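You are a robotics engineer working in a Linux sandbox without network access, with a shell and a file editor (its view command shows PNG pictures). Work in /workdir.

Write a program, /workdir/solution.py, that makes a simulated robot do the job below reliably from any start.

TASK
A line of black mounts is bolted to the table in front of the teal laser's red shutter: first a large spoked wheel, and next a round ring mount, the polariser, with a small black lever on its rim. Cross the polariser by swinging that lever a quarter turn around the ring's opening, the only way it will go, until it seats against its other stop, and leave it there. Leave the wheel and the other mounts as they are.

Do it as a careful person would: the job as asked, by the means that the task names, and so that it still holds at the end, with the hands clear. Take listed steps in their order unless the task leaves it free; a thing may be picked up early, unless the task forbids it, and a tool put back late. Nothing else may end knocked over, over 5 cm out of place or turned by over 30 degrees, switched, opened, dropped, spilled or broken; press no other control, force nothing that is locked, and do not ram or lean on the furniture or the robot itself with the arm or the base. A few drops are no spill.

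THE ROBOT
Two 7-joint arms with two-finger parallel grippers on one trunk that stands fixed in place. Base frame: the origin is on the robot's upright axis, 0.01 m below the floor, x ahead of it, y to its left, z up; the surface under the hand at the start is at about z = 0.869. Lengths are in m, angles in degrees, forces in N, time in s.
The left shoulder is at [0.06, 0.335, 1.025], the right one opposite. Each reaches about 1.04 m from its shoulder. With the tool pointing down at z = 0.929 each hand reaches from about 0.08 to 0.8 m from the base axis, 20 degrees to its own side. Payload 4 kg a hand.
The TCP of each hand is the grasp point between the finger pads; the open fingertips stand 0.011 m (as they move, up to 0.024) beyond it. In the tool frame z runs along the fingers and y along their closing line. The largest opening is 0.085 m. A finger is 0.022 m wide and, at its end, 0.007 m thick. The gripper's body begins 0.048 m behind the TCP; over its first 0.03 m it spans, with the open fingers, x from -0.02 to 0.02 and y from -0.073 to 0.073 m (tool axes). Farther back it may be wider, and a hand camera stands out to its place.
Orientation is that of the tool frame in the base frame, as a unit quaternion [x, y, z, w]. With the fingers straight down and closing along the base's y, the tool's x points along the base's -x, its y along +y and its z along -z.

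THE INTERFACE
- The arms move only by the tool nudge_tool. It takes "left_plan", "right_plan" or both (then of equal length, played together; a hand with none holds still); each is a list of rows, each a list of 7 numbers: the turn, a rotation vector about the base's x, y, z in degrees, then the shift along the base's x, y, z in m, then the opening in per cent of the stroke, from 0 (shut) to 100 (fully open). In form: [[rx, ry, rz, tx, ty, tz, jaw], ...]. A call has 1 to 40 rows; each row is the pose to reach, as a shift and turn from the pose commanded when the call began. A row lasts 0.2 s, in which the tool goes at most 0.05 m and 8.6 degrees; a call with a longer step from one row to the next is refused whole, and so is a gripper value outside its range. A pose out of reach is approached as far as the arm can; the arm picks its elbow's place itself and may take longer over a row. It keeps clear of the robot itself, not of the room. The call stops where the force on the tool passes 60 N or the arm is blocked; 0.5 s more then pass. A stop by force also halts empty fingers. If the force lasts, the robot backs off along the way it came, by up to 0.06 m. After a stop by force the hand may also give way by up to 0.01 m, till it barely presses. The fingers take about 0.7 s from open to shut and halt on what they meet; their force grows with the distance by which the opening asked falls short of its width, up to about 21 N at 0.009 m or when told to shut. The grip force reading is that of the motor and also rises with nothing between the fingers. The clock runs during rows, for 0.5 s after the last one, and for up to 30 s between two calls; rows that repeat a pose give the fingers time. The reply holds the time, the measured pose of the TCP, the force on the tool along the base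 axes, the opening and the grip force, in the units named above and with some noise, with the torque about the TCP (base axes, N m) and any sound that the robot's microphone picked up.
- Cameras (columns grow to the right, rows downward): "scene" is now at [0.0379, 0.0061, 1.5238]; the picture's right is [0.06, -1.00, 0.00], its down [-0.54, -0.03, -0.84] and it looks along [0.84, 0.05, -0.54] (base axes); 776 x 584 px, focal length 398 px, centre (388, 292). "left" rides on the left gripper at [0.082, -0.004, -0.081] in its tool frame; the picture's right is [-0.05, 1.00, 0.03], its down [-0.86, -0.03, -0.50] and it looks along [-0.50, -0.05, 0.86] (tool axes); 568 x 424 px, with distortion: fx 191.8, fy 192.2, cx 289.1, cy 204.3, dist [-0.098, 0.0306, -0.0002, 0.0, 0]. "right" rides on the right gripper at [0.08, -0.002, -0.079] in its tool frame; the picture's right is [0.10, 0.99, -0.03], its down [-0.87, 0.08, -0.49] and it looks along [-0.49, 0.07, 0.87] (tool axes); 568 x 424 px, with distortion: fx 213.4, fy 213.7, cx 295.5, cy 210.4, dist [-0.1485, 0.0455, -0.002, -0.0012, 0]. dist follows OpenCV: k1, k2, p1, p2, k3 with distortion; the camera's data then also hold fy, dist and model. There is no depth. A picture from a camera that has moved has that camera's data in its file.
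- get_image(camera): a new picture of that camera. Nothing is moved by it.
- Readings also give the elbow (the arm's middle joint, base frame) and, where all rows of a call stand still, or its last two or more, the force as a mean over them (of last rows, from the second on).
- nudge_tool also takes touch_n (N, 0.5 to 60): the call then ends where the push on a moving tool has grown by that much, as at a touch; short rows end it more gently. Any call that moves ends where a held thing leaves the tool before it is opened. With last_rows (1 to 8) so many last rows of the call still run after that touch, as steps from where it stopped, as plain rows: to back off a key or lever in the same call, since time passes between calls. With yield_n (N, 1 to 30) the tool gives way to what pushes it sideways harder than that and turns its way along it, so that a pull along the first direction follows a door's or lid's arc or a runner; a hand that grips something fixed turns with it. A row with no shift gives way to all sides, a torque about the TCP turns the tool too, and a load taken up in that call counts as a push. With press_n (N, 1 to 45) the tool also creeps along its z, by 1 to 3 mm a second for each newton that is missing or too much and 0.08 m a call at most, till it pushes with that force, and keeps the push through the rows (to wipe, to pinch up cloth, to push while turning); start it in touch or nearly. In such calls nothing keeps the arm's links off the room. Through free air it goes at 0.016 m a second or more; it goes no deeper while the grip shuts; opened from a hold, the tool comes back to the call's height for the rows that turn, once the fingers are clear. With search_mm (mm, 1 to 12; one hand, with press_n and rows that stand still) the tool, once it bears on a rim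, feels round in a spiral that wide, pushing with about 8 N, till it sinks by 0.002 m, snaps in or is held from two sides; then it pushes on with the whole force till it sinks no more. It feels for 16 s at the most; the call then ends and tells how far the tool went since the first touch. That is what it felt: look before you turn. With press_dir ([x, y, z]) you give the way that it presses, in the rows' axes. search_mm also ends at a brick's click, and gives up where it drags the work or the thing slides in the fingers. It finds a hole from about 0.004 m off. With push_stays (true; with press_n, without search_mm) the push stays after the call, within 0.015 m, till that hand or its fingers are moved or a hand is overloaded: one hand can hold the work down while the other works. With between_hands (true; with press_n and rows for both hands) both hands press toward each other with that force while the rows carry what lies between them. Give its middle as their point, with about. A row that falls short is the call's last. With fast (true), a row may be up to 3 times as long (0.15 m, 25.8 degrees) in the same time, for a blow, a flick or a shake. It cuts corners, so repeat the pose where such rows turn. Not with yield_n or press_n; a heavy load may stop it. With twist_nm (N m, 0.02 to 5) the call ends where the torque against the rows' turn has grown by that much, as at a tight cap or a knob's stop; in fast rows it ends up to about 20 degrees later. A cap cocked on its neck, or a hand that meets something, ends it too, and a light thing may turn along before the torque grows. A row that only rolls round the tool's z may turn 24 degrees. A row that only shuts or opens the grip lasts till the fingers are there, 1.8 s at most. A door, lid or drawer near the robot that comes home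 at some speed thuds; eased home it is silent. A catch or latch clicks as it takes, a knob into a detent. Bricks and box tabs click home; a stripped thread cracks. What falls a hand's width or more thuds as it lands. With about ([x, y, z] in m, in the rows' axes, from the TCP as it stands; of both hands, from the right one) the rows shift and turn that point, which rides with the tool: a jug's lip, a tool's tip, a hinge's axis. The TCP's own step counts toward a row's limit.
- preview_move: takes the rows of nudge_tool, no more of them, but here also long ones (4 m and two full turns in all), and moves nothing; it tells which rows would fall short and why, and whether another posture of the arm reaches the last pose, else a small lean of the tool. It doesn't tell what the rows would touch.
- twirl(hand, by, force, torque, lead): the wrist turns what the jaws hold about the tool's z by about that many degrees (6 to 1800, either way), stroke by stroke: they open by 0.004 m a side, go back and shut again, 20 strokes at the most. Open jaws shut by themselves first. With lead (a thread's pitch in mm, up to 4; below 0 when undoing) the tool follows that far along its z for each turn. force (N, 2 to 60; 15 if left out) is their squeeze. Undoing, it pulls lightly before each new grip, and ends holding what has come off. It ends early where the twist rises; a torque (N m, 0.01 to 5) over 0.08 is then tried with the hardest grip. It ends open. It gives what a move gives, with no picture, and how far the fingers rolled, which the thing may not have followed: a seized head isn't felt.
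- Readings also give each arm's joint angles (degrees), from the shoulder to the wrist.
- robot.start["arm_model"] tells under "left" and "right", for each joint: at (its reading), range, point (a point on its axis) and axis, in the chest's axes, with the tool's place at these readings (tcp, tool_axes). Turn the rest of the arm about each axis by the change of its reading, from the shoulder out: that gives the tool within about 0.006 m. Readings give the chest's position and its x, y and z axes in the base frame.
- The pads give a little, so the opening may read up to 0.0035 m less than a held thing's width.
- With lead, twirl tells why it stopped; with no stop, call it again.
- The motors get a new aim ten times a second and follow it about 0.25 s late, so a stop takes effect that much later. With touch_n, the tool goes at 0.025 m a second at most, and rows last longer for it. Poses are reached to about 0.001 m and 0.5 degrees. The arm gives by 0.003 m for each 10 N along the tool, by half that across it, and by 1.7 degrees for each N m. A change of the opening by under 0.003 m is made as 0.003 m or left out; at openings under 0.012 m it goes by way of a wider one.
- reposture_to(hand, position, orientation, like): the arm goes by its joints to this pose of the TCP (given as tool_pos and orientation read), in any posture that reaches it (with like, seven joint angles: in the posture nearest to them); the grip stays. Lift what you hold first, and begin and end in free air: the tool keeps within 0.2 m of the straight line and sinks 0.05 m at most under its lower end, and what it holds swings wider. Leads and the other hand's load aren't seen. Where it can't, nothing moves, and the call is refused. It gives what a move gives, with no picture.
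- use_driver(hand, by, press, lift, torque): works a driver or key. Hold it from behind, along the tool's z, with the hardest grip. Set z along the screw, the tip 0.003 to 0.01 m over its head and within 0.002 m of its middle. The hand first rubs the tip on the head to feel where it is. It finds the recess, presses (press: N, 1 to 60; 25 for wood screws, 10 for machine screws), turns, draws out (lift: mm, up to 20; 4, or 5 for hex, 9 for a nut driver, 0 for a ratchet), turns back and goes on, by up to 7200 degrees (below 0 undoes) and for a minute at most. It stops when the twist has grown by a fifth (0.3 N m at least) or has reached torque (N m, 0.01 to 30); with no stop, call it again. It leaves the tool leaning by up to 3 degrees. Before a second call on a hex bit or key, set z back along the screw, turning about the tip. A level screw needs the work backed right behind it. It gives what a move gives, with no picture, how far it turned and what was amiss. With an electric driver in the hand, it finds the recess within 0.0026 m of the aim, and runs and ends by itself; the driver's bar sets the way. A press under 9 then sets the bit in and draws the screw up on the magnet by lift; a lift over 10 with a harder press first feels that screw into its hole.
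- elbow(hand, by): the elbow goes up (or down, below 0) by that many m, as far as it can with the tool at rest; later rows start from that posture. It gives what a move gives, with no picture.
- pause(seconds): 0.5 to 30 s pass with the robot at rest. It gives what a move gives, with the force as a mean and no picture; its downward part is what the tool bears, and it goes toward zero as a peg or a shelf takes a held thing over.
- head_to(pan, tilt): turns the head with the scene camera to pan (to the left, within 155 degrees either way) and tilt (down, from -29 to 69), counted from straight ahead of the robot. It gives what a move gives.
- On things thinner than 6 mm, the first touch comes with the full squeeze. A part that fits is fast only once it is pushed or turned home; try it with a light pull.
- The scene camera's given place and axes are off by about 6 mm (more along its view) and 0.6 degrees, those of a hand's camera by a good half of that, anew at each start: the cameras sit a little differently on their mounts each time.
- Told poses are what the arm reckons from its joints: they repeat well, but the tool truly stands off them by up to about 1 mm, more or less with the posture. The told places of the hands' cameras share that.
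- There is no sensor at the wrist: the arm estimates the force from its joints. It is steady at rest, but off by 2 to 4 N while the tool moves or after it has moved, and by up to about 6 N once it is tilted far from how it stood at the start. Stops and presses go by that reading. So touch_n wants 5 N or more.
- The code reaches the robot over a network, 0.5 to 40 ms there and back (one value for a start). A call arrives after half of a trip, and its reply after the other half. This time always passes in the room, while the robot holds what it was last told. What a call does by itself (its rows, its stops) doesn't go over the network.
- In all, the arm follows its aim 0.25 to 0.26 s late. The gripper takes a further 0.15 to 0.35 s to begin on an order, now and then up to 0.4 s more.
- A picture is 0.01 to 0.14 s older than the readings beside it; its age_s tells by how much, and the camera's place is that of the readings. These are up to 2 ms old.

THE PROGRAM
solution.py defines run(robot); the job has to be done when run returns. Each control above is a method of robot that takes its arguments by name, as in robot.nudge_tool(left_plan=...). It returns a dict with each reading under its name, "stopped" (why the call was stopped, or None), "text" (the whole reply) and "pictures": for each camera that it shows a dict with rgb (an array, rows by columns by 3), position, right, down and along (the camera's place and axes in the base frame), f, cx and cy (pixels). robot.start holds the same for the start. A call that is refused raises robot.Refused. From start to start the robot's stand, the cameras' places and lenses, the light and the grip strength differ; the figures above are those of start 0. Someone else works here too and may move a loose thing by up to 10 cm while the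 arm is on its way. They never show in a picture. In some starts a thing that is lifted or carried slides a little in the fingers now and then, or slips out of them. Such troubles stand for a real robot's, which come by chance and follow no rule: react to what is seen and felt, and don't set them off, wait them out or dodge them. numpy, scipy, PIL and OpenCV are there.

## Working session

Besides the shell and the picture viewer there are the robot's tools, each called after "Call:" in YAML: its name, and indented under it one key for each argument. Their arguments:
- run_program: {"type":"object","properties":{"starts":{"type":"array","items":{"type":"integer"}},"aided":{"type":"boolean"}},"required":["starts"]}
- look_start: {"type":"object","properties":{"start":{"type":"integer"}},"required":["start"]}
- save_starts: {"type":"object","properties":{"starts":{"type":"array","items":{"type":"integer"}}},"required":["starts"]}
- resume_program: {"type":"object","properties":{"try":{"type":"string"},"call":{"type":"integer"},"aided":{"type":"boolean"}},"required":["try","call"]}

Start 0 reads:
time: 0.0
left_tool_pos: [0.4273, 0.1702, 1.1312]
left_orientation: [0.0, 1.0, 0.0, 0.0]
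left_contact_force: [0.0, 0.0, 0.0]
left_ft_torque: [0.0, 0.0, 0.0]
left_gripper_width: 0.0851
left_finger_force: 0.1
left_joint angles: [0.5, 14.1, -30.9, 76.6, 7.2, 91.2, 149.5]
left_elbow: [0.1598, 0.335, 1.4339]
right_tool_pos: [0.3439, -0.1527, 1.1969]
right_orientation: [0.0, 1.0, 0.0, 0.0]
right_contact_force: [0.0, 0.0, 0.0]
right_ft_torque: [0.0, 0.0, 0.0]
right_gripper_width: 0.0851
right_finger_force: 0.1
right_joint angles: [31.3, 3.6, -0.5, 75.1, 0.0, 101.3, 148.2]
right_elbow: [0.0851, -0.3211, 1.4449]
chest position: [-0.0002, 0.0001, 1.0249]
chest axes: [[1.0, -0.0002, 0.0], [0.0002, 1.0, 0.0], [0.0, 0.0, 1.0]]
head pan, tilt: [3.7, 32.9]
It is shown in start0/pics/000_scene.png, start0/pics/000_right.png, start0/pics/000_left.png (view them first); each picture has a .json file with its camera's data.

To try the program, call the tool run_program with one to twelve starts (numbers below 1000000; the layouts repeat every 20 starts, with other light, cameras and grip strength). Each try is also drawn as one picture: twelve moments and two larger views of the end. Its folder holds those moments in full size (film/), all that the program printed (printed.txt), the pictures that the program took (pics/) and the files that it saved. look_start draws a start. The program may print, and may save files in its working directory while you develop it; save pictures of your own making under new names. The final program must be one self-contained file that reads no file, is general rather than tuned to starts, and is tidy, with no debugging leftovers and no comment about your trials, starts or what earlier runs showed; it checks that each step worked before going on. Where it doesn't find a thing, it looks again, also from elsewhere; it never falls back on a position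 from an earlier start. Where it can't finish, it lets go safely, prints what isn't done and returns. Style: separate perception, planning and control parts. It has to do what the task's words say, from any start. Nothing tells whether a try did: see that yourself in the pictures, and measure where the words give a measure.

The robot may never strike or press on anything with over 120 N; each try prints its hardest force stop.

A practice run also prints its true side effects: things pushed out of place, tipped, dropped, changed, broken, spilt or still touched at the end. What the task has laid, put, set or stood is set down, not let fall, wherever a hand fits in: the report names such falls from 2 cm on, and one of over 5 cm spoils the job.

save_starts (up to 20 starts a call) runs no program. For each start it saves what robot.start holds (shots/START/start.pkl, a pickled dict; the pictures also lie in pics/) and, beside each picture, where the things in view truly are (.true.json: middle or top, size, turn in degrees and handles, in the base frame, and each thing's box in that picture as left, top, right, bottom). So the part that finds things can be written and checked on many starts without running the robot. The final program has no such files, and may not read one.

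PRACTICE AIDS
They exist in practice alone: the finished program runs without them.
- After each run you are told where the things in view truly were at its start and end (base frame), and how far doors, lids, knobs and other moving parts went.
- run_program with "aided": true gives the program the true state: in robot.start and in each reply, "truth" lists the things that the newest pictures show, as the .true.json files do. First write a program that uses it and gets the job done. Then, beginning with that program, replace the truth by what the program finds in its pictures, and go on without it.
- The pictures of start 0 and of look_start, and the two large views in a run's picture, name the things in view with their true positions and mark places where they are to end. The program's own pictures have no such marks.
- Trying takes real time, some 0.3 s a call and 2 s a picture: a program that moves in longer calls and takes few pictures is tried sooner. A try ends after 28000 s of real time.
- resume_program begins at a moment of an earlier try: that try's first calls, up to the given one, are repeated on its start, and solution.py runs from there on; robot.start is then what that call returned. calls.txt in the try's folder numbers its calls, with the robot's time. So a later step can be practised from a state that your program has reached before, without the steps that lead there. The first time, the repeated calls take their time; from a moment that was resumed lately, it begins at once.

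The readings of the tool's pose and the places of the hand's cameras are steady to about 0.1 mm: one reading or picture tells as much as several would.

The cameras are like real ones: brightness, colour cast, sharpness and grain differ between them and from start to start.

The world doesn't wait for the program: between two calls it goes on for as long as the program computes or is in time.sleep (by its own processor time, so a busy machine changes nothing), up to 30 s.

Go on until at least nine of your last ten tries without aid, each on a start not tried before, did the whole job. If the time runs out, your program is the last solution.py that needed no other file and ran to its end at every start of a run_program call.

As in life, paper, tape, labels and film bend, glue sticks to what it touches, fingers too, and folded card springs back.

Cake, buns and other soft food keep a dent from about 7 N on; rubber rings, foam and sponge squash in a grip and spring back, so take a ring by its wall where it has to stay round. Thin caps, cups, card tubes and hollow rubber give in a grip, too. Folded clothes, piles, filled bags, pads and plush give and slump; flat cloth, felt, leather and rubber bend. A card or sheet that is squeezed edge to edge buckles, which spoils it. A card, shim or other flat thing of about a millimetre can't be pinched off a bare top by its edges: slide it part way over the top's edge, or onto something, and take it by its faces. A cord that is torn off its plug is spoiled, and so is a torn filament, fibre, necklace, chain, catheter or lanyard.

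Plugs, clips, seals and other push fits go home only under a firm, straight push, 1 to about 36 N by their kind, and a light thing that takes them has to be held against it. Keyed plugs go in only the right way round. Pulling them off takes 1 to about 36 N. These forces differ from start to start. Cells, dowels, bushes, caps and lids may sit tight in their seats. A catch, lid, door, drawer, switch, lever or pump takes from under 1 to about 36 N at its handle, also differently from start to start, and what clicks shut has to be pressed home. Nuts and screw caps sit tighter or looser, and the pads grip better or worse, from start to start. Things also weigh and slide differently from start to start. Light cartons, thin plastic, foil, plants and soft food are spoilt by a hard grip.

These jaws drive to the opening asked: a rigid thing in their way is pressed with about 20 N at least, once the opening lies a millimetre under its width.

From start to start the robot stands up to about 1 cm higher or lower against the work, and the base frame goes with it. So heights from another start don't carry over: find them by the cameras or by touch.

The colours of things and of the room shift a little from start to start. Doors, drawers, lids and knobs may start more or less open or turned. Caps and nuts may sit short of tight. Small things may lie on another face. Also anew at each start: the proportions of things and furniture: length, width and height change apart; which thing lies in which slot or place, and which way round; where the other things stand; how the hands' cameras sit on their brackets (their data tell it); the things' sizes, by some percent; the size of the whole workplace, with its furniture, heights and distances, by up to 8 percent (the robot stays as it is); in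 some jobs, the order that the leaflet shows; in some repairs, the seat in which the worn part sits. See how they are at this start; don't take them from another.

```bash
cd /workdir; ls -laR . | head -50; cat start0/pics/*.json
```

```text
.:
total 16
drwxr-xr-x  4 agent agent 4096 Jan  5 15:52 .
drwxr-xr-x 22 root  root  4096 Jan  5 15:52 ..
drwxr-xr-x  2 agent agent 4096 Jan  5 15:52 pics
drwxr-xr-x  3 agent agent 4096 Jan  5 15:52 start0

./pics:
total 8
drwxr-xr-x 2 agent agent 4096 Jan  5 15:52 .
drwxr-xr-x 4 agent agent 4096 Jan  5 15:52 ..

./start0:
total 12
drwxr-xr-x 3 agent agent 4096 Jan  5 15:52 .
drwxr-xr-x 4 agent agent 4096 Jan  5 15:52 ..
drwxr-xr-x 2 agent agent 4096 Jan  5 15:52 pics

./start0/pics:
total 1400
drwxr-xr-x 2 agent agent   4096 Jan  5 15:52 .
drwxr-xr-x 3 agent agent   4096 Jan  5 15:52 ..
-rw-r--r-- 1 agent agent    275 Jan  1  1970 000_left.json
-rw-r--r-- 1 agent agent 326304 Jan  1  1970 000_left.png
-rw-r--r-- 1 agent agent    277 Jan  1  1970 000_right.json
-rw-r--r-- 1 agent agent 335762 Jan  1  1970 000_right.png
-rw-r--r-- 1 agent agent    197 Jan  1  1970 000_scene.json
-rw-r--r-- 1 agent agent 748043 Jan  1  1970 000_scene.png
{"position": [0.3451, 0.1664, 1.2123], "right": [0.0528, 0.9982, -0.0274], "down": [0.8636, -0.0319, 0.5033], "along": [0.5015, -0.0502, -0.8637], "f": 191.8, "cx": 289.1, "cy": 204.3, "fy": 192.2, "dist": [-0.098, 0.0306, -0.0002, 0.0, 0], "model": "radial", "age_s": 0.051}{"position": [0.2643, -0.1539, 1.277], "right": [-0.1018, 0.9945, 0.0247], "down": [0.8668, 0.0765, 0.4928], "along": [0.4882, 0.0715, -0.8698], "f": 213.4, "cx": 295.5, "cy": 210.4, "fy": 213.7, "dist": [-0.1485, 0.0455, -0.002, -0.0012, 0], "model": "radial", "age_s": 0.052}{"position": [0.0379, 0.0061, 1.5238], "right": [0.0644,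 -0.9979, 0.0], "down": [-0.5417, -0.0349, -0.8399], "along": [0.8381, 0.054, -0.5428], "f": 398.5, "cx": 388.0, "cy": 292.0, "age_s": 0.035}
```

View /workdir/start0/pics/000_scene.png

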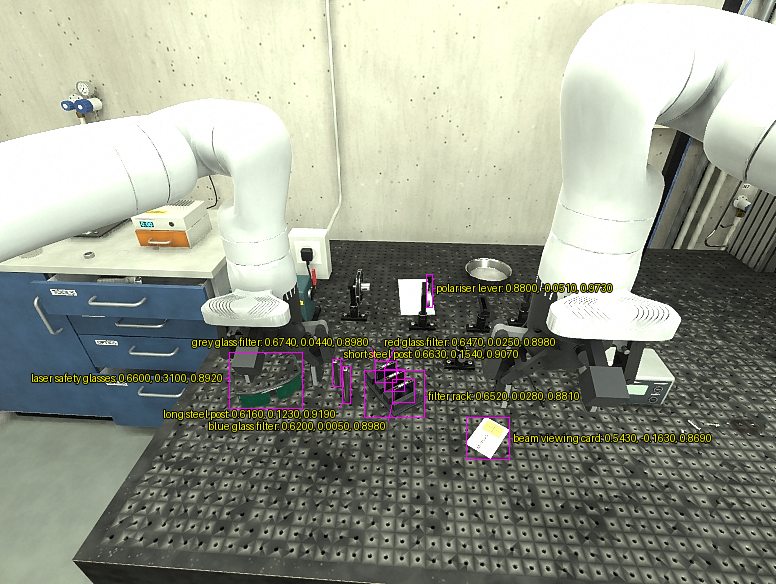

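View /workdir/start0/pics/000_right.png

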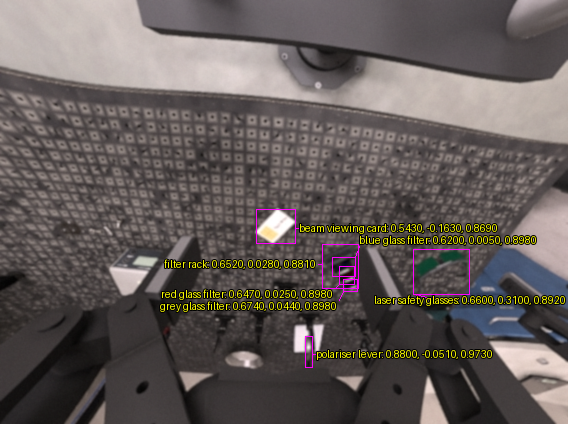

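View /workdir/start0/pics/000_left.png

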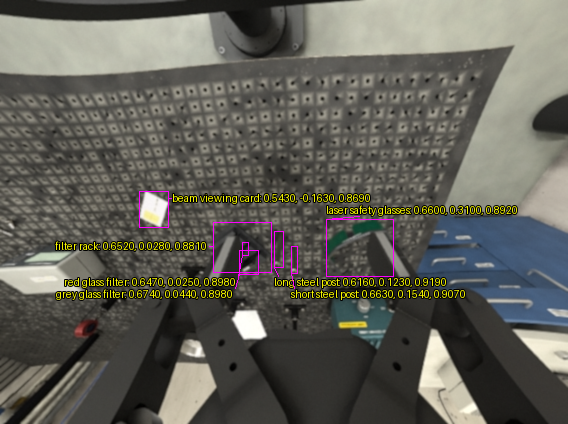

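Call:
save_starts:
  starts: [0,1,2,3,4,5,6,7,8,9,10,11,12,13,14,15,16,17,18,19]

```text
shots/0: start.pkl, pics/000_scene.true.json, pics/000_right.true.json, pics/000_left.true.json
shots/1: start.pkl, pics/000_scene.true.json, pics/000_right.true.json, pics/000_left.true.json
shots/2: start.pkl, pics/000_scene.true.json, pics/000_right.true.json, pics/000_left.true.json
shots/3: start.pkl, pics/000_scene.true.json, pics/000_right.true.json, pics/000_left.true.json
shots/4: start.pkl, pics/000_scene.true.json, pics/000_right.true.json, pics/000_left.true.json
shots/5: start.pkl, pics/000_scene.true.json, pics/000_right.true.json, pics/000_left.true.json
shots/6: start.pkl, pics/000_scene.true.json, pics/000_right.true.json, pics/000_left.true.json
shots/7: start.pkl, pics/000_scene.true.json, pics/000_right.true.json, pics/000_left.true.json
shots/8: start.pkl, pics/000_scene.true.json, pics/000_right.true.json, pics/000_left.true.json
shots/9: start.pkl, pics/000_scene.true.json, pics/000_right.true.json, pics/000_left.true.json
shots/10: start.pkl, pics/000_scene.true.json, pics/000_right.true.json, pics/000_left.true.json
shots/11: start.pkl, pics/000_scene.true.json, pics/000_right.true.json, pics/000_left.true.json
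shots/12: start.pkl, pics/000_scene.true.json, pics/000_right.true.json, pics/000_left.true.json
shots/13: start.pkl, pics/000_scene.true.json, pics/000_right.true.json, pics/000_left.true.json
shots/14: start.pkl, pics/000_scene.true.json, pics/000_right.true.json, pics/000_left.true.json
shots/15: start.pkl, pics/000_scene.true.json, pics/000_right.true.json, pics/000_left.true.json
shots/16: start.pkl, pics/000_scene.true.json, pics/000_right.true.json, pics/000_left.true.json
shots/17: start.pkl, pics/000_scene.true.json, pics/000_right.true.json, pics/000_left.true.json
shots/18: start.pkl, pics/000_scene.true.json, pics/000_right.true.json, pics/000_left.true.json
shots/19: start.pkl, pics/000_scene.true.json, pics/000_right.true.json, pics/000_left.true.json
```

```bash
cd /workdir; ls -R shots | head -40; cat shots/0/pics/*scene.true.json; nproc; free -g; python3 -c "import cv2,scipy,numpy;print(cv2.__version__,scipy.__version__,numpy.__version__)"; pip list 2>/dev/null
```

```text
shots:
0
1
10
11
12
13
14
15
16
17
18
19
2
3
4
5
6
7
8
9

shots/0:
pics
start.pkl

shots/0/pics:
000_left.json
000_left.png
000_left.true.json
000_right.json
000_right.png
000_right.true.json
000_scene.json
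000_scene.png
000_scene.true.json

shots/1:
pics
start.pkl
{"time_s": 0.0, "things": [{"name": "polariser lever", "centre": [0.88, -0.051, 0.973], "handles": [[0.88, -0.051, 1.021]], "moves": "turns", "axis": [-0.01, -1.0, 0.0], "pivot": [0.881, -0.04, 0.964], "now": 0.0, "shut_open": [0.0, 90.0], "box": [426, 274, 432, 307]}, {"name": "long steel post", "centre": [0.616, 0.123, 0.919], "size": [0.012, 0.012, 0.1], "yaw": -81.0, "tilt": 0, "foot_top_z": [0.869, 0.969], "box": [342, 366, 350, 403]}, {"name": "short steel post", "centre": [0.663, 0.154, 0.907], "size": [0.012, 0.012, 0.076], "yaw": -124.0, "tilt": 0, "foot_top_z": [0.869, 0.945], "box": [332, 359, 340, 386]}, {"name": "laser safety glasses", "centre": [0.66, 0.31, 0.892], "size": [0.147, 0.139, 0.048], "yaw": -59.0, "tilt": 0, "foot_top_z": [0.868, 0.917], "box": [229, 352, 302, 408]}, {"name": "blue glass filter", "centre": [0.62, 0.005, 0.898], "size": [0.006, 0.048, 0.048], "yaw": -144.0, "tilt": 0, "foot_top_z": [0.874, 0.922], "box": [392, 379, 414, 402]}, {"name": "red glass filter", "centre": [0.647, 0.025, 0.898], "size": [0.006, 0.048, 0.048], "yaw": -144.0, "tilt": 0, "foot_top_z": [0.874, 0.922], "box": [384, 369, 404, 391]}, {"name": "grey glass filter", "centre": [0.674, 0.044, 0.898], "size": [0.006, 0.048, 0.048], "yaw": -144.0, "tilt": 0, "foot_top_z": [0.874, 0.922], "box": [375, 361, 396, 382]}, {"name": "filter rack", "centre": [0.652, 0.028, 0.881], "size": [0.124, 0.076, 0.025], "yaw": -144.0, "tilt": 0, "foot_top_z": [0.869, 0.893], "box": [364, 370, 424, 417]}, {"name": "beam viewing card", "centre": [0.543, -0.163, 0.869], "size": [0.081, 0.052, 0.001], "yaw": -35.0, "tilt": 0, "foot_top_z": [0.869, 0.87], "box": [466, 417, 509, 459]}]}2
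               total        used        free      shared  buff/cache   available
Mem:               3           0           3           0           0           3
Swap:              0           0           0
4.12.0 1.16.1 2.3.5
```

```bash
cd /workdir; cat > t1.py <<'E'
import json,pickle,numpy as np
for s in range(20):
    d=pickle.load(open(f'shots/{s}/start.pkl','rb'))
    th=None
    for c in ['scene','left','right']:
        for t in json.load(open(f'shots/{s}/pics/000_{c}.true.json'))['things']:
            if 'polar' in t['name'] and th is None: th=(c,t)
    print(s,th and (th[0],{k:v for k,v in th[1].items() if k not in('name','moves')}))
    print('    ',d['left_tool_pos'],d['right_tool_pos'],d['head pan, tilt'])
d=pickle.load(open(f'shots/0/start.pkl','rb'))
for k,v in d.items():
    if k!='pictures': print(k,v)
print({k:(v if k!='rgb' else v.shape) for k,v in d['pictures']['left'].items()})
from PIL import Image
for j in range(5):
    im=Image.new('RGB',(776*2,584*2))
    for i in range(4):
        im.paste(Image.open(f'shots/{j*4+i}/pics/000_scene.png'),(776*(i%2),584*(i//2)))
    im.save(f'pics/m{j}.png')
E
python3 t1.py
```

```text
0 ('scene', {'centre': [0.88, -0.051, 0.973], 'handles': [[0.88, -0.051, 1.021]], 'axis': [-0.01, -1.0, 0.0], 'pivot': [0.881, -0.04, 0.964], 'now': 0.0, 'shut_open': [0.0, 90.0], 'box': [426, 274, 432, 307]})
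     [0.4273, 0.1702, 1.1312] [0.3439, -0.1527, 1.1969] [3.7, 32.9]
1 ('scene', {'centre': [0.905, 0.01, 0.942], 'handles': [[0.905, 0.009, 0.99]], 'axis': [0.03, -1.0, 0.0], 'pivot': [0.905, 0.021, 0.933], 'now': 0.0, 'shut_open': [0.0, 90.0], 'box': [348, 253, 354, 281]})
     [0.4157, 0.1966, 1.1544] [0.3458, -0.1488, 1.1664] [-6.0, 36.1]
2 ('scene', {'centre': [0.893, -0.198, 1.066], 'handles': [[0.893, -0.199, 1.119]], 'axis': [-0.12, -0.99, 0.0], 'pivot': [0.894, -0.186, 1.056], 'now': 0.0, 'shut_open': [0.0, 90.0], 'box': [422, 273, 427, 305]})
     [0.3712, 0.0585, 1.2294] [0.3529, -0.2943, 1.2293] [-6.3, 28.1]
3 ('scene', {'centre': [0.861, -0.019, 0.932], 'handles': [[0.861, -0.02, 0.979]], 'axis': [-0.02, -1.0, 0.0], 'pivot': [0.861, -0.009, 0.923], 'now': 0.0, 'shut_open': [0.0, 90.0], 'box': [416, 293, 421, 316]})
     [0.4409, 0.1311, 1.1291] [0.3308, -0.1787, 1.191] [5.3, 32.5]
4 ('scene', {'centre': [0.84, -0.076, 0.964], 'handles': [[0.84, -0.076, 1.013]], 'axis': [0.08, -1.0, 0.0], 'pivot': [0.839, -0.064, 0.955], 'now': 0.0, 'shut_open': [0.0, 90.0], 'box': [475, 245, 483, 276]})
     [0.3526, 0.1311, 1.1639] [0.3403, -0.1601, 1.2168] [12.2, 39.7]
5 ('scene', {'centre': [0.986, 0.005, 0.953], 'handles': [[0.986, 0.004, 1.001]], 'axis': [-0.04, -1.0, 0.0], 'pivot': [0.987, 0.016, 0.944], 'now': 0.0, 'shut_open': [0.0, 90.0], 'box': [344, 229, 349, 256]})
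     [0.3416, 0.1575, 1.1684] [0.3502, -0.1377, 1.198] [-7.0, 39.2]
6 ('scene', {'centre': [0.905, 0.092, 0.982], 'handles': [[0.905, 0.091, 1.031]], 'axis': [-0.1, -1.0, 0.0], 'pivot': [0.906, 0.103, 0.973], 'now': 0.0, 'shut_open': [0.0, 90.0], 'box': [326, 245, 334, 277]})
     [0.3966, 0.2325, 1.1686] [0.352, -0.1319, 1.1733] [-4.0, 36.2]
7 ('scene', {'centre': [0.844, -0.039, 0.982], 'handles': [[0.844, -0.039, 1.031]], 'axis': [-0.1, -0.99, 0.0], 'pivot': [0.845, -0.028, 0.973], 'now': 0.0, 'shut_open': [0.0, 90.0], 'box': [437, 336, 444, 367]})
     [0.4279, 0.1667, 1.1408] [0.3965, -0.2327, 1.1407] [7.0, 25.1]
8 ('scene', {'centre': [0.922, 0.069, 1.071], 'handles': [[0.922, 0.069, 1.126]], 'axis': [0.12, -0.99, 0.0], 'pivot': [0.921, 0.081, 1.061], 'now': 0.0, 'shut_open': [0.0, 90.0], 'box': [365, 228, 369, 258]})
     [0.3383, 0.1647, 1.2351] [0.3604, -0.1081, 1.2353] [-0.1, 35.4]
9 ('scene', {'centre': [0.912, -0.077, 0.954], 'handles': [[0.912, -0.078, 1.002]], 'axis': [-0.01, -1.0, 0.0], 'pivot': [0.912, -0.066, 0.945], 'now': 0.0, 'shut_open': [0.0, 90.0], 'box': [414, 288, 417, 312]})
     [0.3646, 0.0932, 1.1649] [0.421, -0.1852, 1.142] [1.0, 30.8]
10 ('scene', {'centre': [0.888, 0.075, 0.943], 'handles': [[0.888, 0.074, 0.991]], 'axis': [0.1, -1.0, 0.0], 'pivot': [0.887, 0.085, 0.934], 'now': 0.0, 'shut_open': [0.0, 90.0], 'box': [282, 348, 290, 378]})
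     [0.3917, 0.242, 1.1883] [0.4241, -0.178, 1.1315] [-12.2, 24.5]
11 ('scene', {'centre': [0.849, 0.138, 0.956], 'handles': [[0.849, 0.138, 1.004]], 'axis': [-0.05, -1.0, 0.0], 'pivot': [0.85, 0.149, 0.947], 'now': 0.0, 'shut_open': [0.0, 90.0], 'box': [341, 355, 346, 381]})
     [0.3937, 0.237, 1.1529] [0.3708, -0.0617, 1.1992] [-0.8, 21.7]
12 ('scene', {'centre': [0.929, 0.048, 0.978], 'handles': [[0.929, 0.047, 1.027]], 'axis': [0.07, -1.0, 0.0], 'pivot': [0.928, 0.059, 0.969], 'now': 0.0, 'shut_open': [0.0, 90.0], 'box': [363, 332, 367, 357]})
     [0.3245, 0.1902, 1.1962] [0.44, -0.1339, 1.1367] [-2.5, 21.9]
13 ('scene', {'centre': [0.915, -0.18, 1.051], 'handles': [[0.915, -0.18, 1.104]], 'axis': [-0.08, -1.0, 0.0], 'pivot': [0.916, -0.168, 1.041], 'now': 0.0, 'shut_open': [0.0, 90.0], 'box': [404, 324, 409, 361]})
     [0.3617, 0.1021, 1.2451] [0.366, -0.2773, 1.2131] [-8.3, 20.9]
14 ('scene', {'centre': [0.957, 0.009, 0.981], 'handles': [[0.957, 0.008, 1.03]], 'axis': [0.08, -1.0, 0.0], 'pivot': [0.956, 0.02, 0.972], 'now': 0.0, 'shut_open': [0.0, 90.0], 'box': [359, 359, 363, 389]})
     [0.3388, 0.1632, 1.1959] [0.4277, -0.1686, 1.1401] [-3.5, 18.4]
15 ('scene', {'centre': [0.881, 0.035, 1.046], 'handles': [[0.881, 0.035, 1.098]], 'axis': [0.08, -1.0, 0.0], 'pivot': [0.88, 0.047, 1.036], 'now': 0.0, 'shut_open': [0.0, 90.0], 'box': [392, 346, 396, 376]})
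     [0.3347, 0.1712, 1.2079] [0.3617, -0.1047, 1.2344] [3.9, 17.6]
16 ('scene', {'centre': [0.908, 0.028, 0.947], 'handles': [[0.908, 0.028, 0.994]], 'axis': [-0.11, -0.99, 0.0], 'pivot': [0.909, 0.039, 0.938], 'now': 0.0, 'shut_open': [0.0, 90.0], 'box': [321, 261, 328, 290]})
     [0.331, 0.1774, 1.2141] [0.4352, -0.1481, 1.1389] [-9.1, 35.8]
17 ('scene', {'centre': [0.865, 0.073, 0.976], 'handles': [[0.865, 0.072, 1.025]], 'axis': [0.07, -1.0, 0.0], 'pivot': [0.864, 0.084, 0.967], 'now': 0.0, 'shut_open': [0.0, 90.0], 'box': [371, 317, 375, 344]})
     [0.4048, 0.2172, 1.1352] [0.4452, -0.1136, 1.1355] [1.7, 26.8]
18 ('scene', {'centre': [0.921, 0.035, 1.07], 'handles': [[0.921, 0.034, 1.124]], 'axis': [-0.12, -0.99, 0.0], 'pivot': [0.923, 0.047, 1.06], 'now': 0.0, 'shut_open': [0.0, 90.0], 'box': [398, 267, 404, 299]})
     [0.337, 0.1667, 1.2342] [0.3551, -0.1254, 1.2343] [4.7, 28.7]
19 ('scene', {'centre': [0.873, 0.074, 0.988], 'handles': [[0.873, 0.074, 1.038]], 'axis': [0.08, -1.0, 0.0], 'pivot': [0.872, 0.086, 0.979], 'now': 0.0, 'shut_open': [0.0, 90.0], 'box': [398, 225, 403, 260]})
     [0.4058, 0.2152, 1.1471] [0.3552, -0.1247, 1.1469] [6.3, 39.4]
stopped None
text time: 0.0
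left_tool_pos: [0.4273, 0.1702, 1.1312]
left_orientation: [0.0, 1.0, 0.0, 0.0]
left_contact_force: [0.0, 0.0, 0.0]
left_ft_torque: [0.0, 0.0, 0.0]
left_gripper_width: 0.0851
left_finger_force: 0.1
left_joint angles: [0.5, 14.1, -30.9, 76.6, 7.2, 91.2, 149.5]
left_elbow: [0.1598, 0.335, 1.4339]
right_tool_pos: [0.3439, -0.1527, 1.1969]
right_orientation: [0.0, 1.0, 0.0, 0.0]
right_contact_force: [0.0, 0.0, 0.0]
right_ft_torque: [0.0, 0.0, 0.0]
right_gripper_width: 0.0851
right_finger_force: 0.1
right_joint angles: [31.3, 3.6, -0.5, 75.1, 0.0, 101.3, 148.2]
right_elbow: [0.0851, -0.3211, 1.4449]
chest position: [-0.0002, 0.0001, 1.0249]
chest axes: [[1.0, -0.0002, 0.0], [0.0002, 1.0, 0.0], [0.0, 0.0, 1.0]]
head pan, tilt: [3.7, 32.9]
time 0.0
left_tool_pos [0.4273, 0.1702, 1.1312]
left_orientation [0.0, 1.0, 0.0, 0.0]
left_contact_force [0.0, 0.0, 0.0]
left_ft_torque [0.0, 0.0, 0.0]
left_gripper_width 0.0851
left_finger_force 0.1
left_joint angles [0.5, 14.1, -30.9, 76.6, 7.2, 91.2, 149.5]
left_elbow [0.1598, 0.335, 1.4339]
right_tool_pos [0.3439, -0.1527, 1.1969]
right_orientation [0.0, 1.0, 0.0, 0.0]
right_contact_force [0.0, 0.0, 0.0]
right_ft_torque [0.0, 0.0, 0.0]
right_gripper_width 0.0851
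right_finger_force 0.1
right_joint angles [31.3, 3.6, -0.5, 75.1, 0.0, 101.3, 148.2]
right_elbow [0.0851, -0.3211, 1.4449]
chest position [-0.0002, 0.0001, 1.0249]
chest axes [[1.0, -0.0002, 0.0], [0.0002, 1.0, 0.0], [0.0, 0.0, 1.0]]
head pan, tilt [3.7, 32.9]
arm_model {'left': {'at': [0.45, 14.15, -30.94, 76.64, 7.24, 91.15, 149.49], 'range': [[-175.0, 175.0], [-126.0, 126.0], [-175.0, 175.0], [2.0, 145.0], [-175.0, 175.0], [-117.0, 117.0], [-175.0, 175.0]], 'point': [[0.06, 0.33, -0.1284], [0.06, 0.3354, 0.0], [0.1115, 0.3413, 0.204], [0.1597, 0.3355, 0.4088], [0.3361, 0.2244, 0.4138], [0.4273, 0.1705, 0.4159], [0.4272, 0.1704, 0.2485]], 'axis': [[0.0, 0.0, -1.0], [0.0079, 1.0, 0.0], [0.2444, -0.0019, 0.9697], [0.5053, 0.8537, -0.1257], [0.8617, -0.5071, 0.0201], [0.5072, 0.8618, 0.0004], [0.0002, 0.0003, -1.0]], 'slides': [False, False, False, False, False, False, False], 'tcp': [0.4273, 0.1704, 0.1064], 'tool_axes': [[-1.0, -0.0007, -0.0002], [-0.0007, 1.0, 0.0003], [0.0002, 0.0003, -1.0]]}, 'right': {'at': [31.33, 3.63, -0.51, 75.06, 0.03, 101.32, 148.17], 'range': [[-175.0, 175.0], [-126.0, 126.0], [-175.0, 175.0], [2.0, 145.0], [-175.0, 175.0], [-117.0, 117.0], [-175.0, 175.0]], 'point': [[0.06, -0.33, -0.1284], [0.0628, -0.3346, 0.0], [0.0775, -0.3331, 0.21], [0.0855, -0.3208, 0.4199], [0.2558, -0.2076, 0.4608], [0.3439, -0.1526, 0.4816], [0.3438, -0.1525, 0.3141]], 'axis': [[0.0, 0.0, 1.0], [-0.5199, 0.8542, 0.0], [-0.054, -0.0329, -0.998], [-0.5275, 0.8495, 0.0006], [-0.8331, -0.5172, -0.1961], [-0.5275, 0.8496, 0.0001], [0.0002, 0.0, 1.0]], 'slides': [False, False, False, False, False, False, False], 'tcp': [0.3438, -0.1525, 0.1721], 'tool_axes': [[-1.0, -0.0002, 0.0002], [-0.0002, 1.0, 0.0], [-0.0002, 0.0, -1.0]]}}
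{'position': array([0.3451, 0.1664, 1.2123]), 'right': array([ 0.0528,  0.9982, -0.0274]), 'down': array([ 0.8636, -0.0319,  0.5033]), 'along': array([ 0.5015, -0.0502, -0.8637]), 'f': 191.8, 'cx': 289.1, 'cy': 204.3, 'fy': 192.2, 'dist': array([-0.098 ,  0.0306, -0.0002,  0.    ,  0.    ]), 'model': 'radial', 'age_s': 0.051, 'rgb': (424, 568, 3)}
```

View /workdir/pics/m0.png

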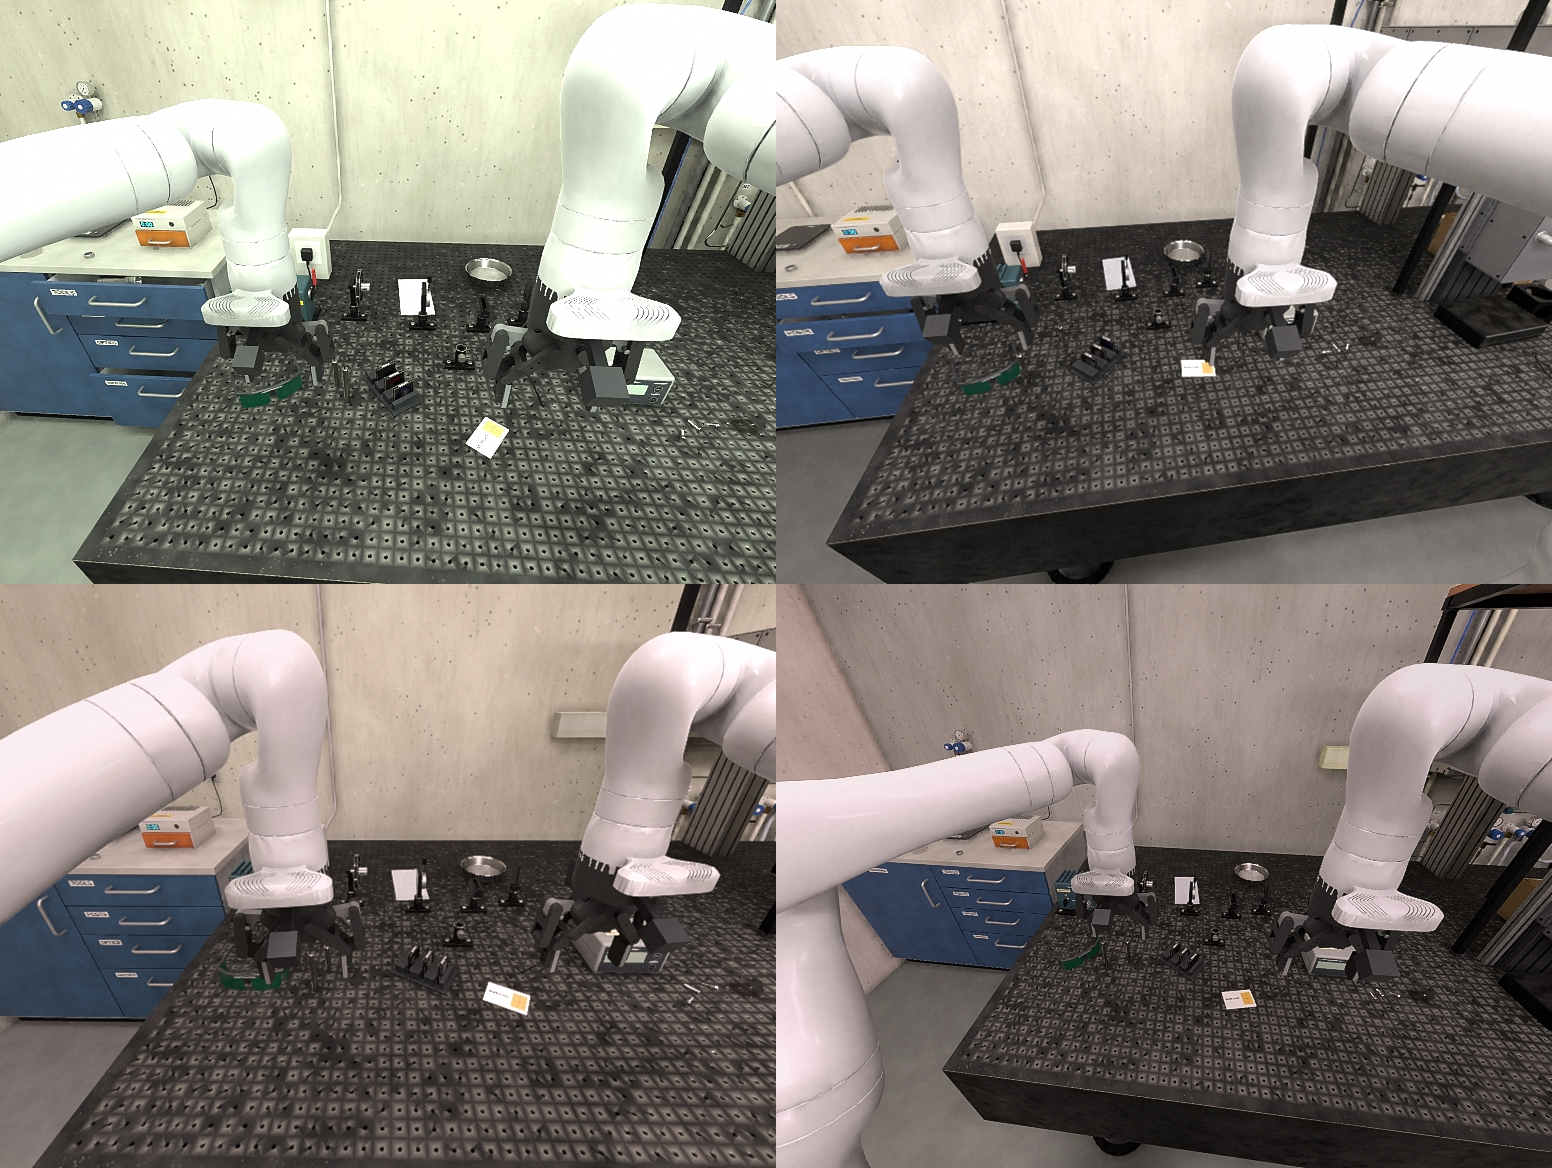

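```bash
cd /workdir; cat > t2.py <<'E'
import json,pickle,numpy as np
from PIL import Image
for j in range(2):
  im=Image.new('RGB',(1800,1500))
  for i in range(10):
    s=j*10+i
    t=[t for t in json.load(open(f'shots/{s}/pics/000_scene.true.json'))['things'] if 'polar' in t['name']][0]
    b=t['box'];cx=b[0];cy=b[3]
    c=Image.open(f'shots/{s}/pics/000_scene.png').crop((cx-150,cy-50,cx+150,cy+50)).resize((900,300),Image.LANCZOS)
    im.paste(c,(900*(i%2),300*(i//2)))
  im.save(f'pics/z{j}.png')
E
python3 t2.py
```

```text
(no output)
```

View /workdir/pics/z0.png

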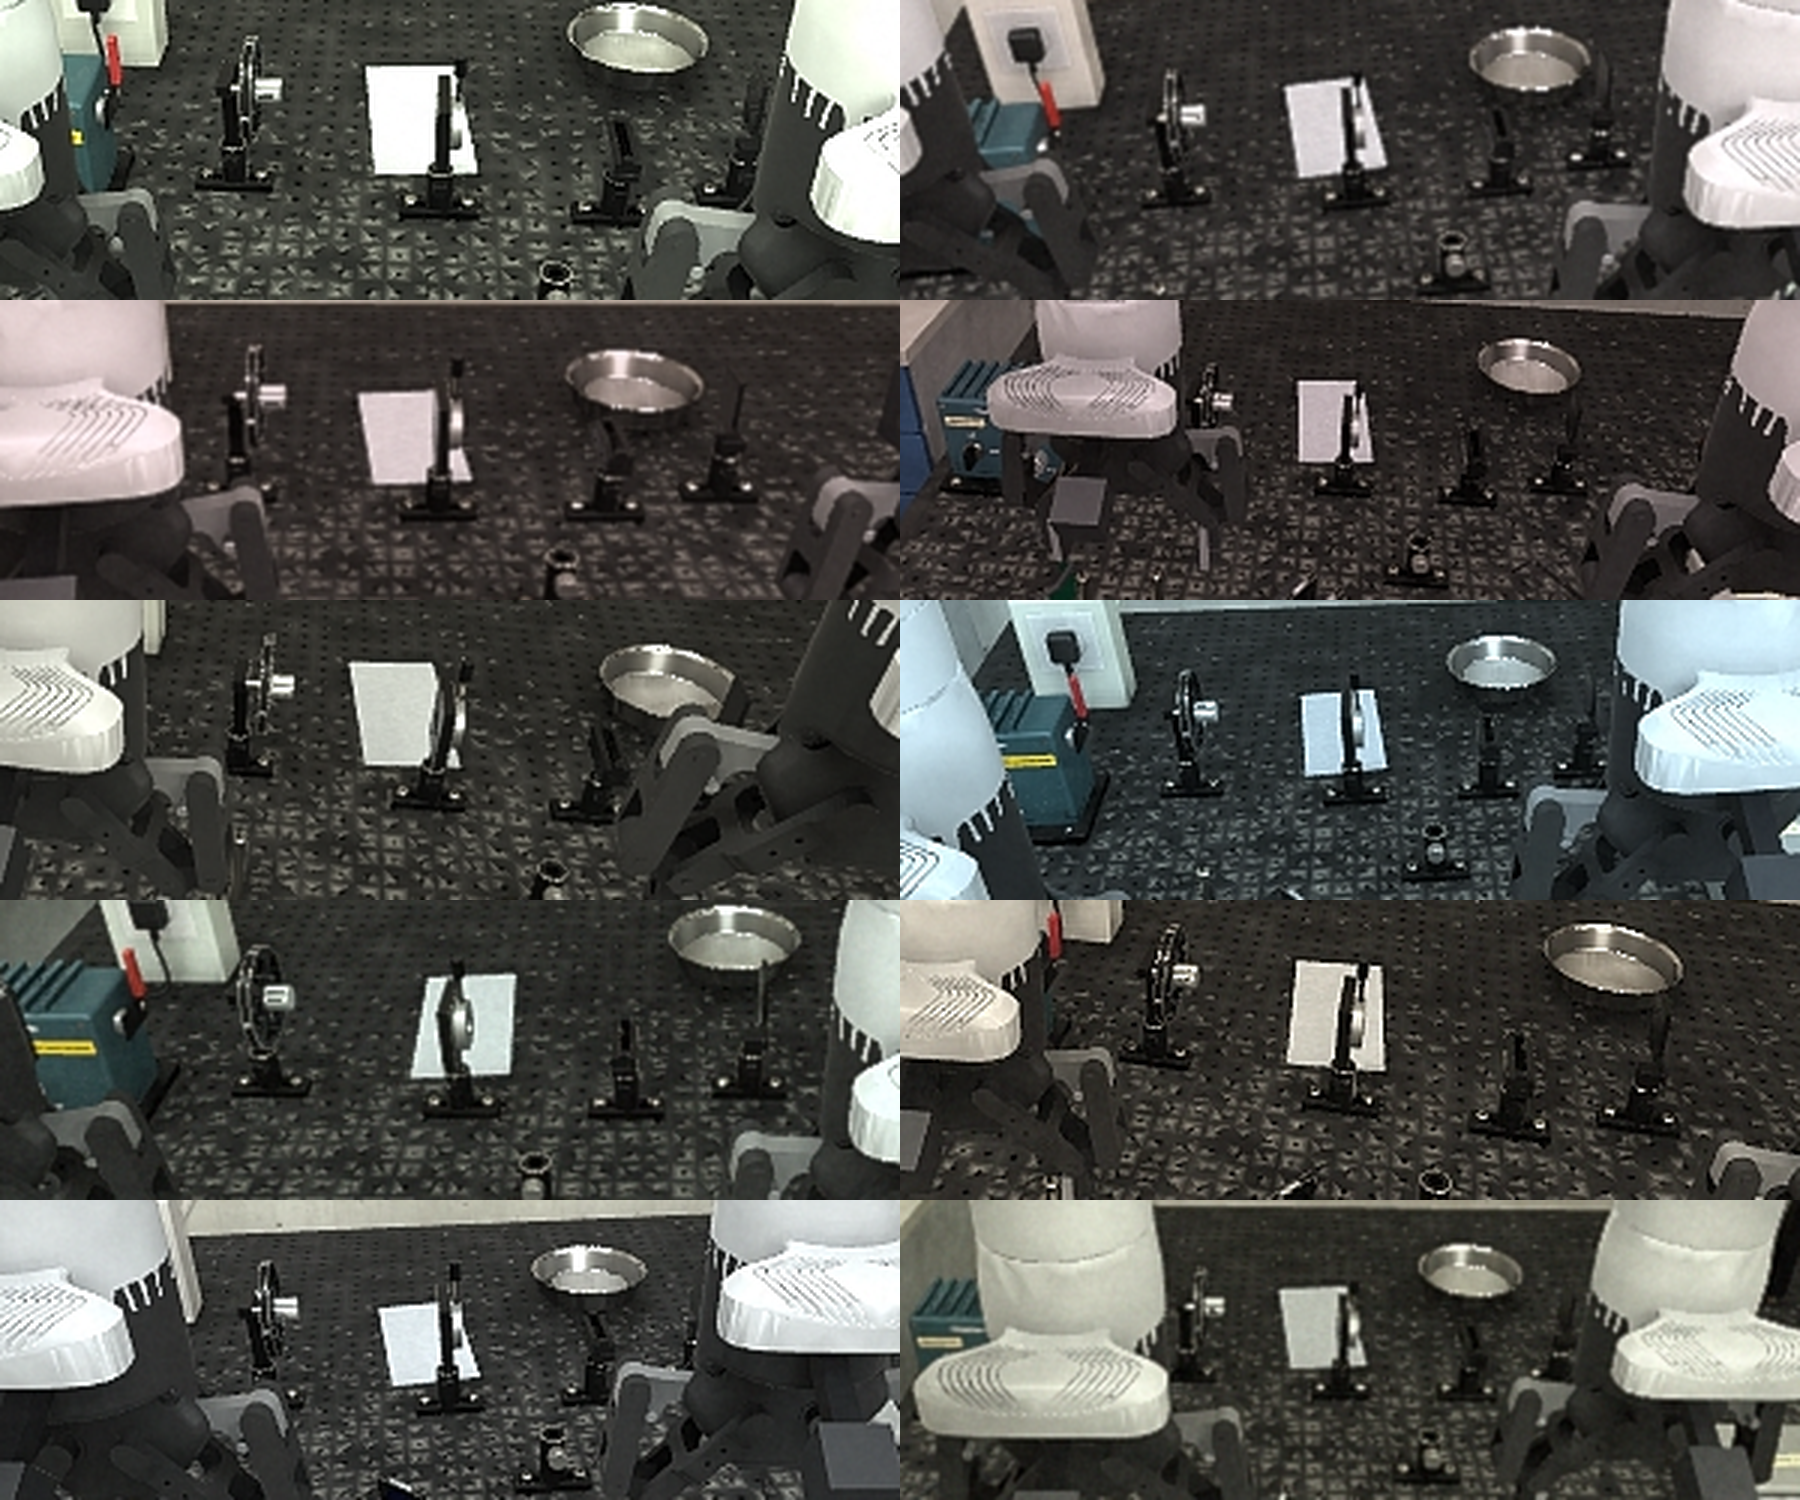

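```bash
cd /workdir; cat > solution.py <<'E'
import numpy as np, pickle
from scipy.spatial.transform import Rotation as Rot
def frame(pitch,yaw):
    p,y=np.radians([pitch,yaw])
    z=np.array([np.cos(p)*np.cos(y),np.cos(p)*np.sin(y),-np.sin(p)])
    ya=np.array([np.sin(y),-np.cos(y),0])
    return np.c_[np.cross(ya,z),ya,z]
def run(robot):
    t=[t for t in robot.start['truth'] if 'polar' in t['name']][0] if isinstance(robot.start['truth'],list) else None
    print(robot.start['truth'])
    h=np.array(t['handles'][0])
    hand='right'
    def go(r,p,R,jaw):
        p0=np.array(r[hand+'_tool_pos']);R0=Rot.from_quat(r[hand+'_orientation'])
        rv=(Rot.from_matrix(R)*R0.inv()).as_rotvec(degrees=True);d=p-p0
        n=int(max(np.linalg.norm(rv)/6,np.linalg.norm(d)/0.03,3))+1
        return robot.nudge_tool(**{hand+'_plan':[[*(rv*k/n),*(d*k/n),jaw] for k in range(1,n+1)]})
    R=frame(30,0)
    r=robot.reposture_to(hand=hand,position=list(h+[-0.2,0,0.13]),orientation=list(Rot.from_matrix(R).as_quat()))
    print(r['text']); 
    r=robot.get_image(camera=hand); print(r['text'],r.keys())
    for pitch,yaw,off in [(20,0,[-0.1,0,0.04]),(20,0,[-0.04,0,0.015]),(15,35,[-0.04,-0.03,0.015]),(15,60,[-0.02,-0.04,0.03]),(20,0,[-0.04,0,0.015]),(20,0,[0,0,0.0]),(20,0,[-0.1,0,0.06])]:
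        r=go(r,h+off,frame(pitch,yaw),100)
        print(r['text'],list(r['pictures']))
E
```

```text
(no output)
```

Call:
run_program:
  starts: [0]
  aided: true

```text
start 0: the program crashed; ended at 8 s after 2 calls; force stops 0; side effects: none; picture: runs/002_start0/film.png
truly, at the start (base frame, m): polariser lever middle [0.88, -0.051, 0.973], turned to 0.0 degrees (shut 0.0, open 90.0); long steel post middle [0.616, 0.123, 0.919], turned -81.0 degrees; short steel post middle [0.663, 0.154, 0.907], turned -124.0 degrees; laser safety glasses middle [0.66, 0.31, 0.892], turned -59.0 degrees; blue glass filter middle [0.62, 0.005, 0.898], turned -144.0 degrees; red glass filter middle [0.647, 0.025, 0.898], turned -144.0 degrees; grey glass filter middle [0.674, 0.044, 0.898], turned -144.0 degrees; filter rack middle [0.652, 0.028, 0.881], turned -144.0 degrees; beam viewing card middle [0.543, -0.163, 0.869], turned -35.0 degrees
truly, at the end (base frame, m): polariser lever middle [0.88, -0.051, 0.973], turned to 0.0 degrees (shut 0.0, open 90.0); post holder thumbscrew middle [0.713, -0.124, 0.916], turned to 0.0 degrees (shut 0.0, open 360.0); blue glass filter middle [0.62, 0.005, 0.898], turned -144.0 degrees; red glass filter middle [0.647, 0.025, 0.898], turned -144.0 degrees; grey glass filter middle [0.674, 0.044, 0.898], turned -144.0 degrees; filter rack middle [0.652, 0.028, 0.881], turned -144.0 degrees; long steel post middle [0.616, 0.123, 0.919], turned -81.0 degrees; filter wheel middle [0.882, 0.121, 0.991], turned to 0.0 degrees (shut 0.0, open 270.0); short steel post middle [0.663, 0.154, 0.907], turned -124.0 degrees; laser safety glasses middle [0.66, 0.31, 0.892], turned -59.0 degrees; beam viewing card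 middle [0.543, -0.163, 0.869], turned -35.0 degrees; hex key middle [0.666, -0.271, 0.871], turned 5.0 degrees; beam shutter middle [0.903, 0.246, 0.983], turned to -0.0 degrees (shut 0.0, open 70.0); flip beam block middle [0.949, -0.32, 0.946], turned to 90.0 degrees (shut 0.0, open 90.0)
truly, parts that move: polariser lever turns from 0 (shut) to 90 (open) degrees: 0 at the start, 0 to 0 on the way, 0 at the end; post holder thumbscrew turns from 0 (shut) to 360 (open) degrees: 0 at the start, 0 to 0 on the way, 0 at the end; filter wheel turns from 0 (shut) to 270 (open) degrees: 0 at the start, 0 to 0 on the way, 0 at the end; beam shutter turns from 0 (shut) to 70 (open) degrees: -0 at the start, -0 to -0 on the way, -0 at the end; flip beam block turns from 0 (shut) to 90 (open) degrees: 90 at the start, 90 to 90 on the way, 90 at the end
: [0.616, 0.123, 0.919], 'size': [0.012, 0.012, 0.1], 'yaw': -81.0, 'tilt': 0, 'foot_top_z': [0.869, 0.969]}, {'name': 'short steel post', 'centre': [0.663, 0.154, 0.907], 'size': [0.012, 0.012, 0.076], 'yaw': -124.0, 'tilt': 0, 'foot_top_z': [0.869, 0.945]}, {'name': 'laser safety glasses', 'centre': [0.66, 0.31, 0.892], 'size': [0.147, 0.139, 0.048], 'yaw': -59.0, 'tilt': 0, 'foot_top_z': [0.868, 0.917]}, {'name': 'blue glass filter', 'centre': [0.62, 0.005, 0.898], 'size': [0.006, 0.048, 0.048], 'yaw': -144.0, 'tilt': 0, 'foot_top_z': [0.874, 0.922]}, {'name': 'red glass filter', 'centre': [0.647, 0.025, 0.898], 'size': [0.006, 0.048, 0.048], 'yaw': -144.0, 'tilt': 0, 'foot_top_z': [0.874, 0.922]}, {'name': 'grey glass filter', 'centre': [0.674, 0.044, 0.898], 'size': [0.006, 0.048, 0.048], 'yaw': -144.0, 'tilt': 0, 'foot_top_z': [0.874, 0.922]}, {'name': 'filter rack', 'centre': [0.652, 0.028, 0.881], 'size': [0.124, 0.076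, 0.025], 'yaw': -144.0, 'tilt': 0, 'foot_top_z': [0.869, 0.893]}, {'name': 'beam viewing card', 'centre': [0.543, -0.163, 0.869], 'size': [0.081, 0.052, 0.001], 'yaw': -35.0, 'tilt': 0, 'foot_top_z': [0.869, 0.87]}]
time: 7.8
left_tool_pos: [0.4273, 0.1702, 1.1313]
left_orientation: [0.0, 1.0, 0.0, 0.0]
left_contact_force: [1.1, -0.6, -0.6]
left_ft_torque: [0.16, 0.23, -0.04]
left_gripper_width: 0.0851
left_finger_force: 0.0
left_joint angles: [0.5, 14.2, -30.9, 76.6, 7.3, 91.2, 149.5]
left_elbow: [0.1598, 0.335, 1.4339]
right_tool_pos: [0.6805, -0.0509, 1.1508]
right_orientation: [0.867, -0.001, 0.499, -0.001]
right_contact_force: [-1.7, 1.4, 0.2]
right_ft_torque: [0.0, -0.07, -0.12]
right_gripper_width: 0.0851
right_finger_force: 0.0
right_joint angles: [-100.0, -43.9, -96.2, 87.3, -50.3, 28.0, 7.6]
right_elbow: [0.0989, -0.0362, 1.324]
chest position: [-0.0002, 0.0001, 1.0249]
chest axes: [[1.0, 0.0, 0.0], [0.0, 1.0, 0.0], [0.0, 0.0, 1.0]]
head pan, tilt: [3.7, 32.9]
taken dict_keys(['stopped', 'text', 'taken', 'truth', 'pictures'])
Traceback (most recent call last):
  File "solution.py", line 23, in run
    r=go(r,h+off,frame(pitch,yaw),100)
  File "solution.py", line 14, in go
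    p0=np.array(r[hand+'_tool_pos']);R0=Rot.from_quat(r[hand+'_orientation'])
                ~^^^^^^^^^^^^^^^^^^
KeyError: 'right_tool_pos'
```

```bash
cd /workdir; sed -i "s/    r=robot.get_image(camera=hand); print(r\['text'\],r.keys())/    robot.get_image(camera=hand)/; /print(robot.start\['truth'\])/d; s/    print(r\['text'\]); $//" solution.py; sed -i "s/print(r\['text'\],list(r\['pictures'\]))/print(r['stopped'],r[hand+'_tool_pos'],r[hand+'_joint angles'],r[hand+'_contact_force'],list(r['pictures']))/" solution.py; echo "    print(r['text'])" >> solution.py; cat solution.py | tail -12
```

```text
        p0=np.array(r[hand+'_tool_pos']);R0=Rot.from_quat(r[hand+'_orientation'])
        rv=(Rot.from_matrix(R)*R0.inv()).as_rotvec(degrees=True);d=p-p0
        n=int(max(np.linalg.norm(rv)/6,np.linalg.norm(d)/0.03,3))+1
        return robot.nudge_tool(**{hand+'_plan':[[*(rv*k/n),*(d*k/n),jaw] for k in range(1,n+1)]})
    R=frame(30,0)
    r=robot.reposture_to(hand=hand,position=list(h+[-0.2,0,0.13]),orientation=list(Rot.from_matrix(R).as_quat()))

    robot.get_image(camera=hand)
    for pitch,yaw,off in [(20,0,[-0.1,0,0.04]),(20,0,[-0.04,0,0.015]),(15,35,[-0.04,-0.03,0.015]),(15,60,[-0.02,-0.04,0.03]),(20,0,[-0.04,0,0.015]),(20,0,[0,0,0.0]),(20,0,[-0.1,0,0.06])]:
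        r=go(r,h+off,frame(pitch,yaw),100)
        print(r['stopped'],r[hand+'_tool_pos'],r[hand+'_joint angles'],r[hand+'_contact_force'],list(r['pictures']))
    print(r['text'])
```

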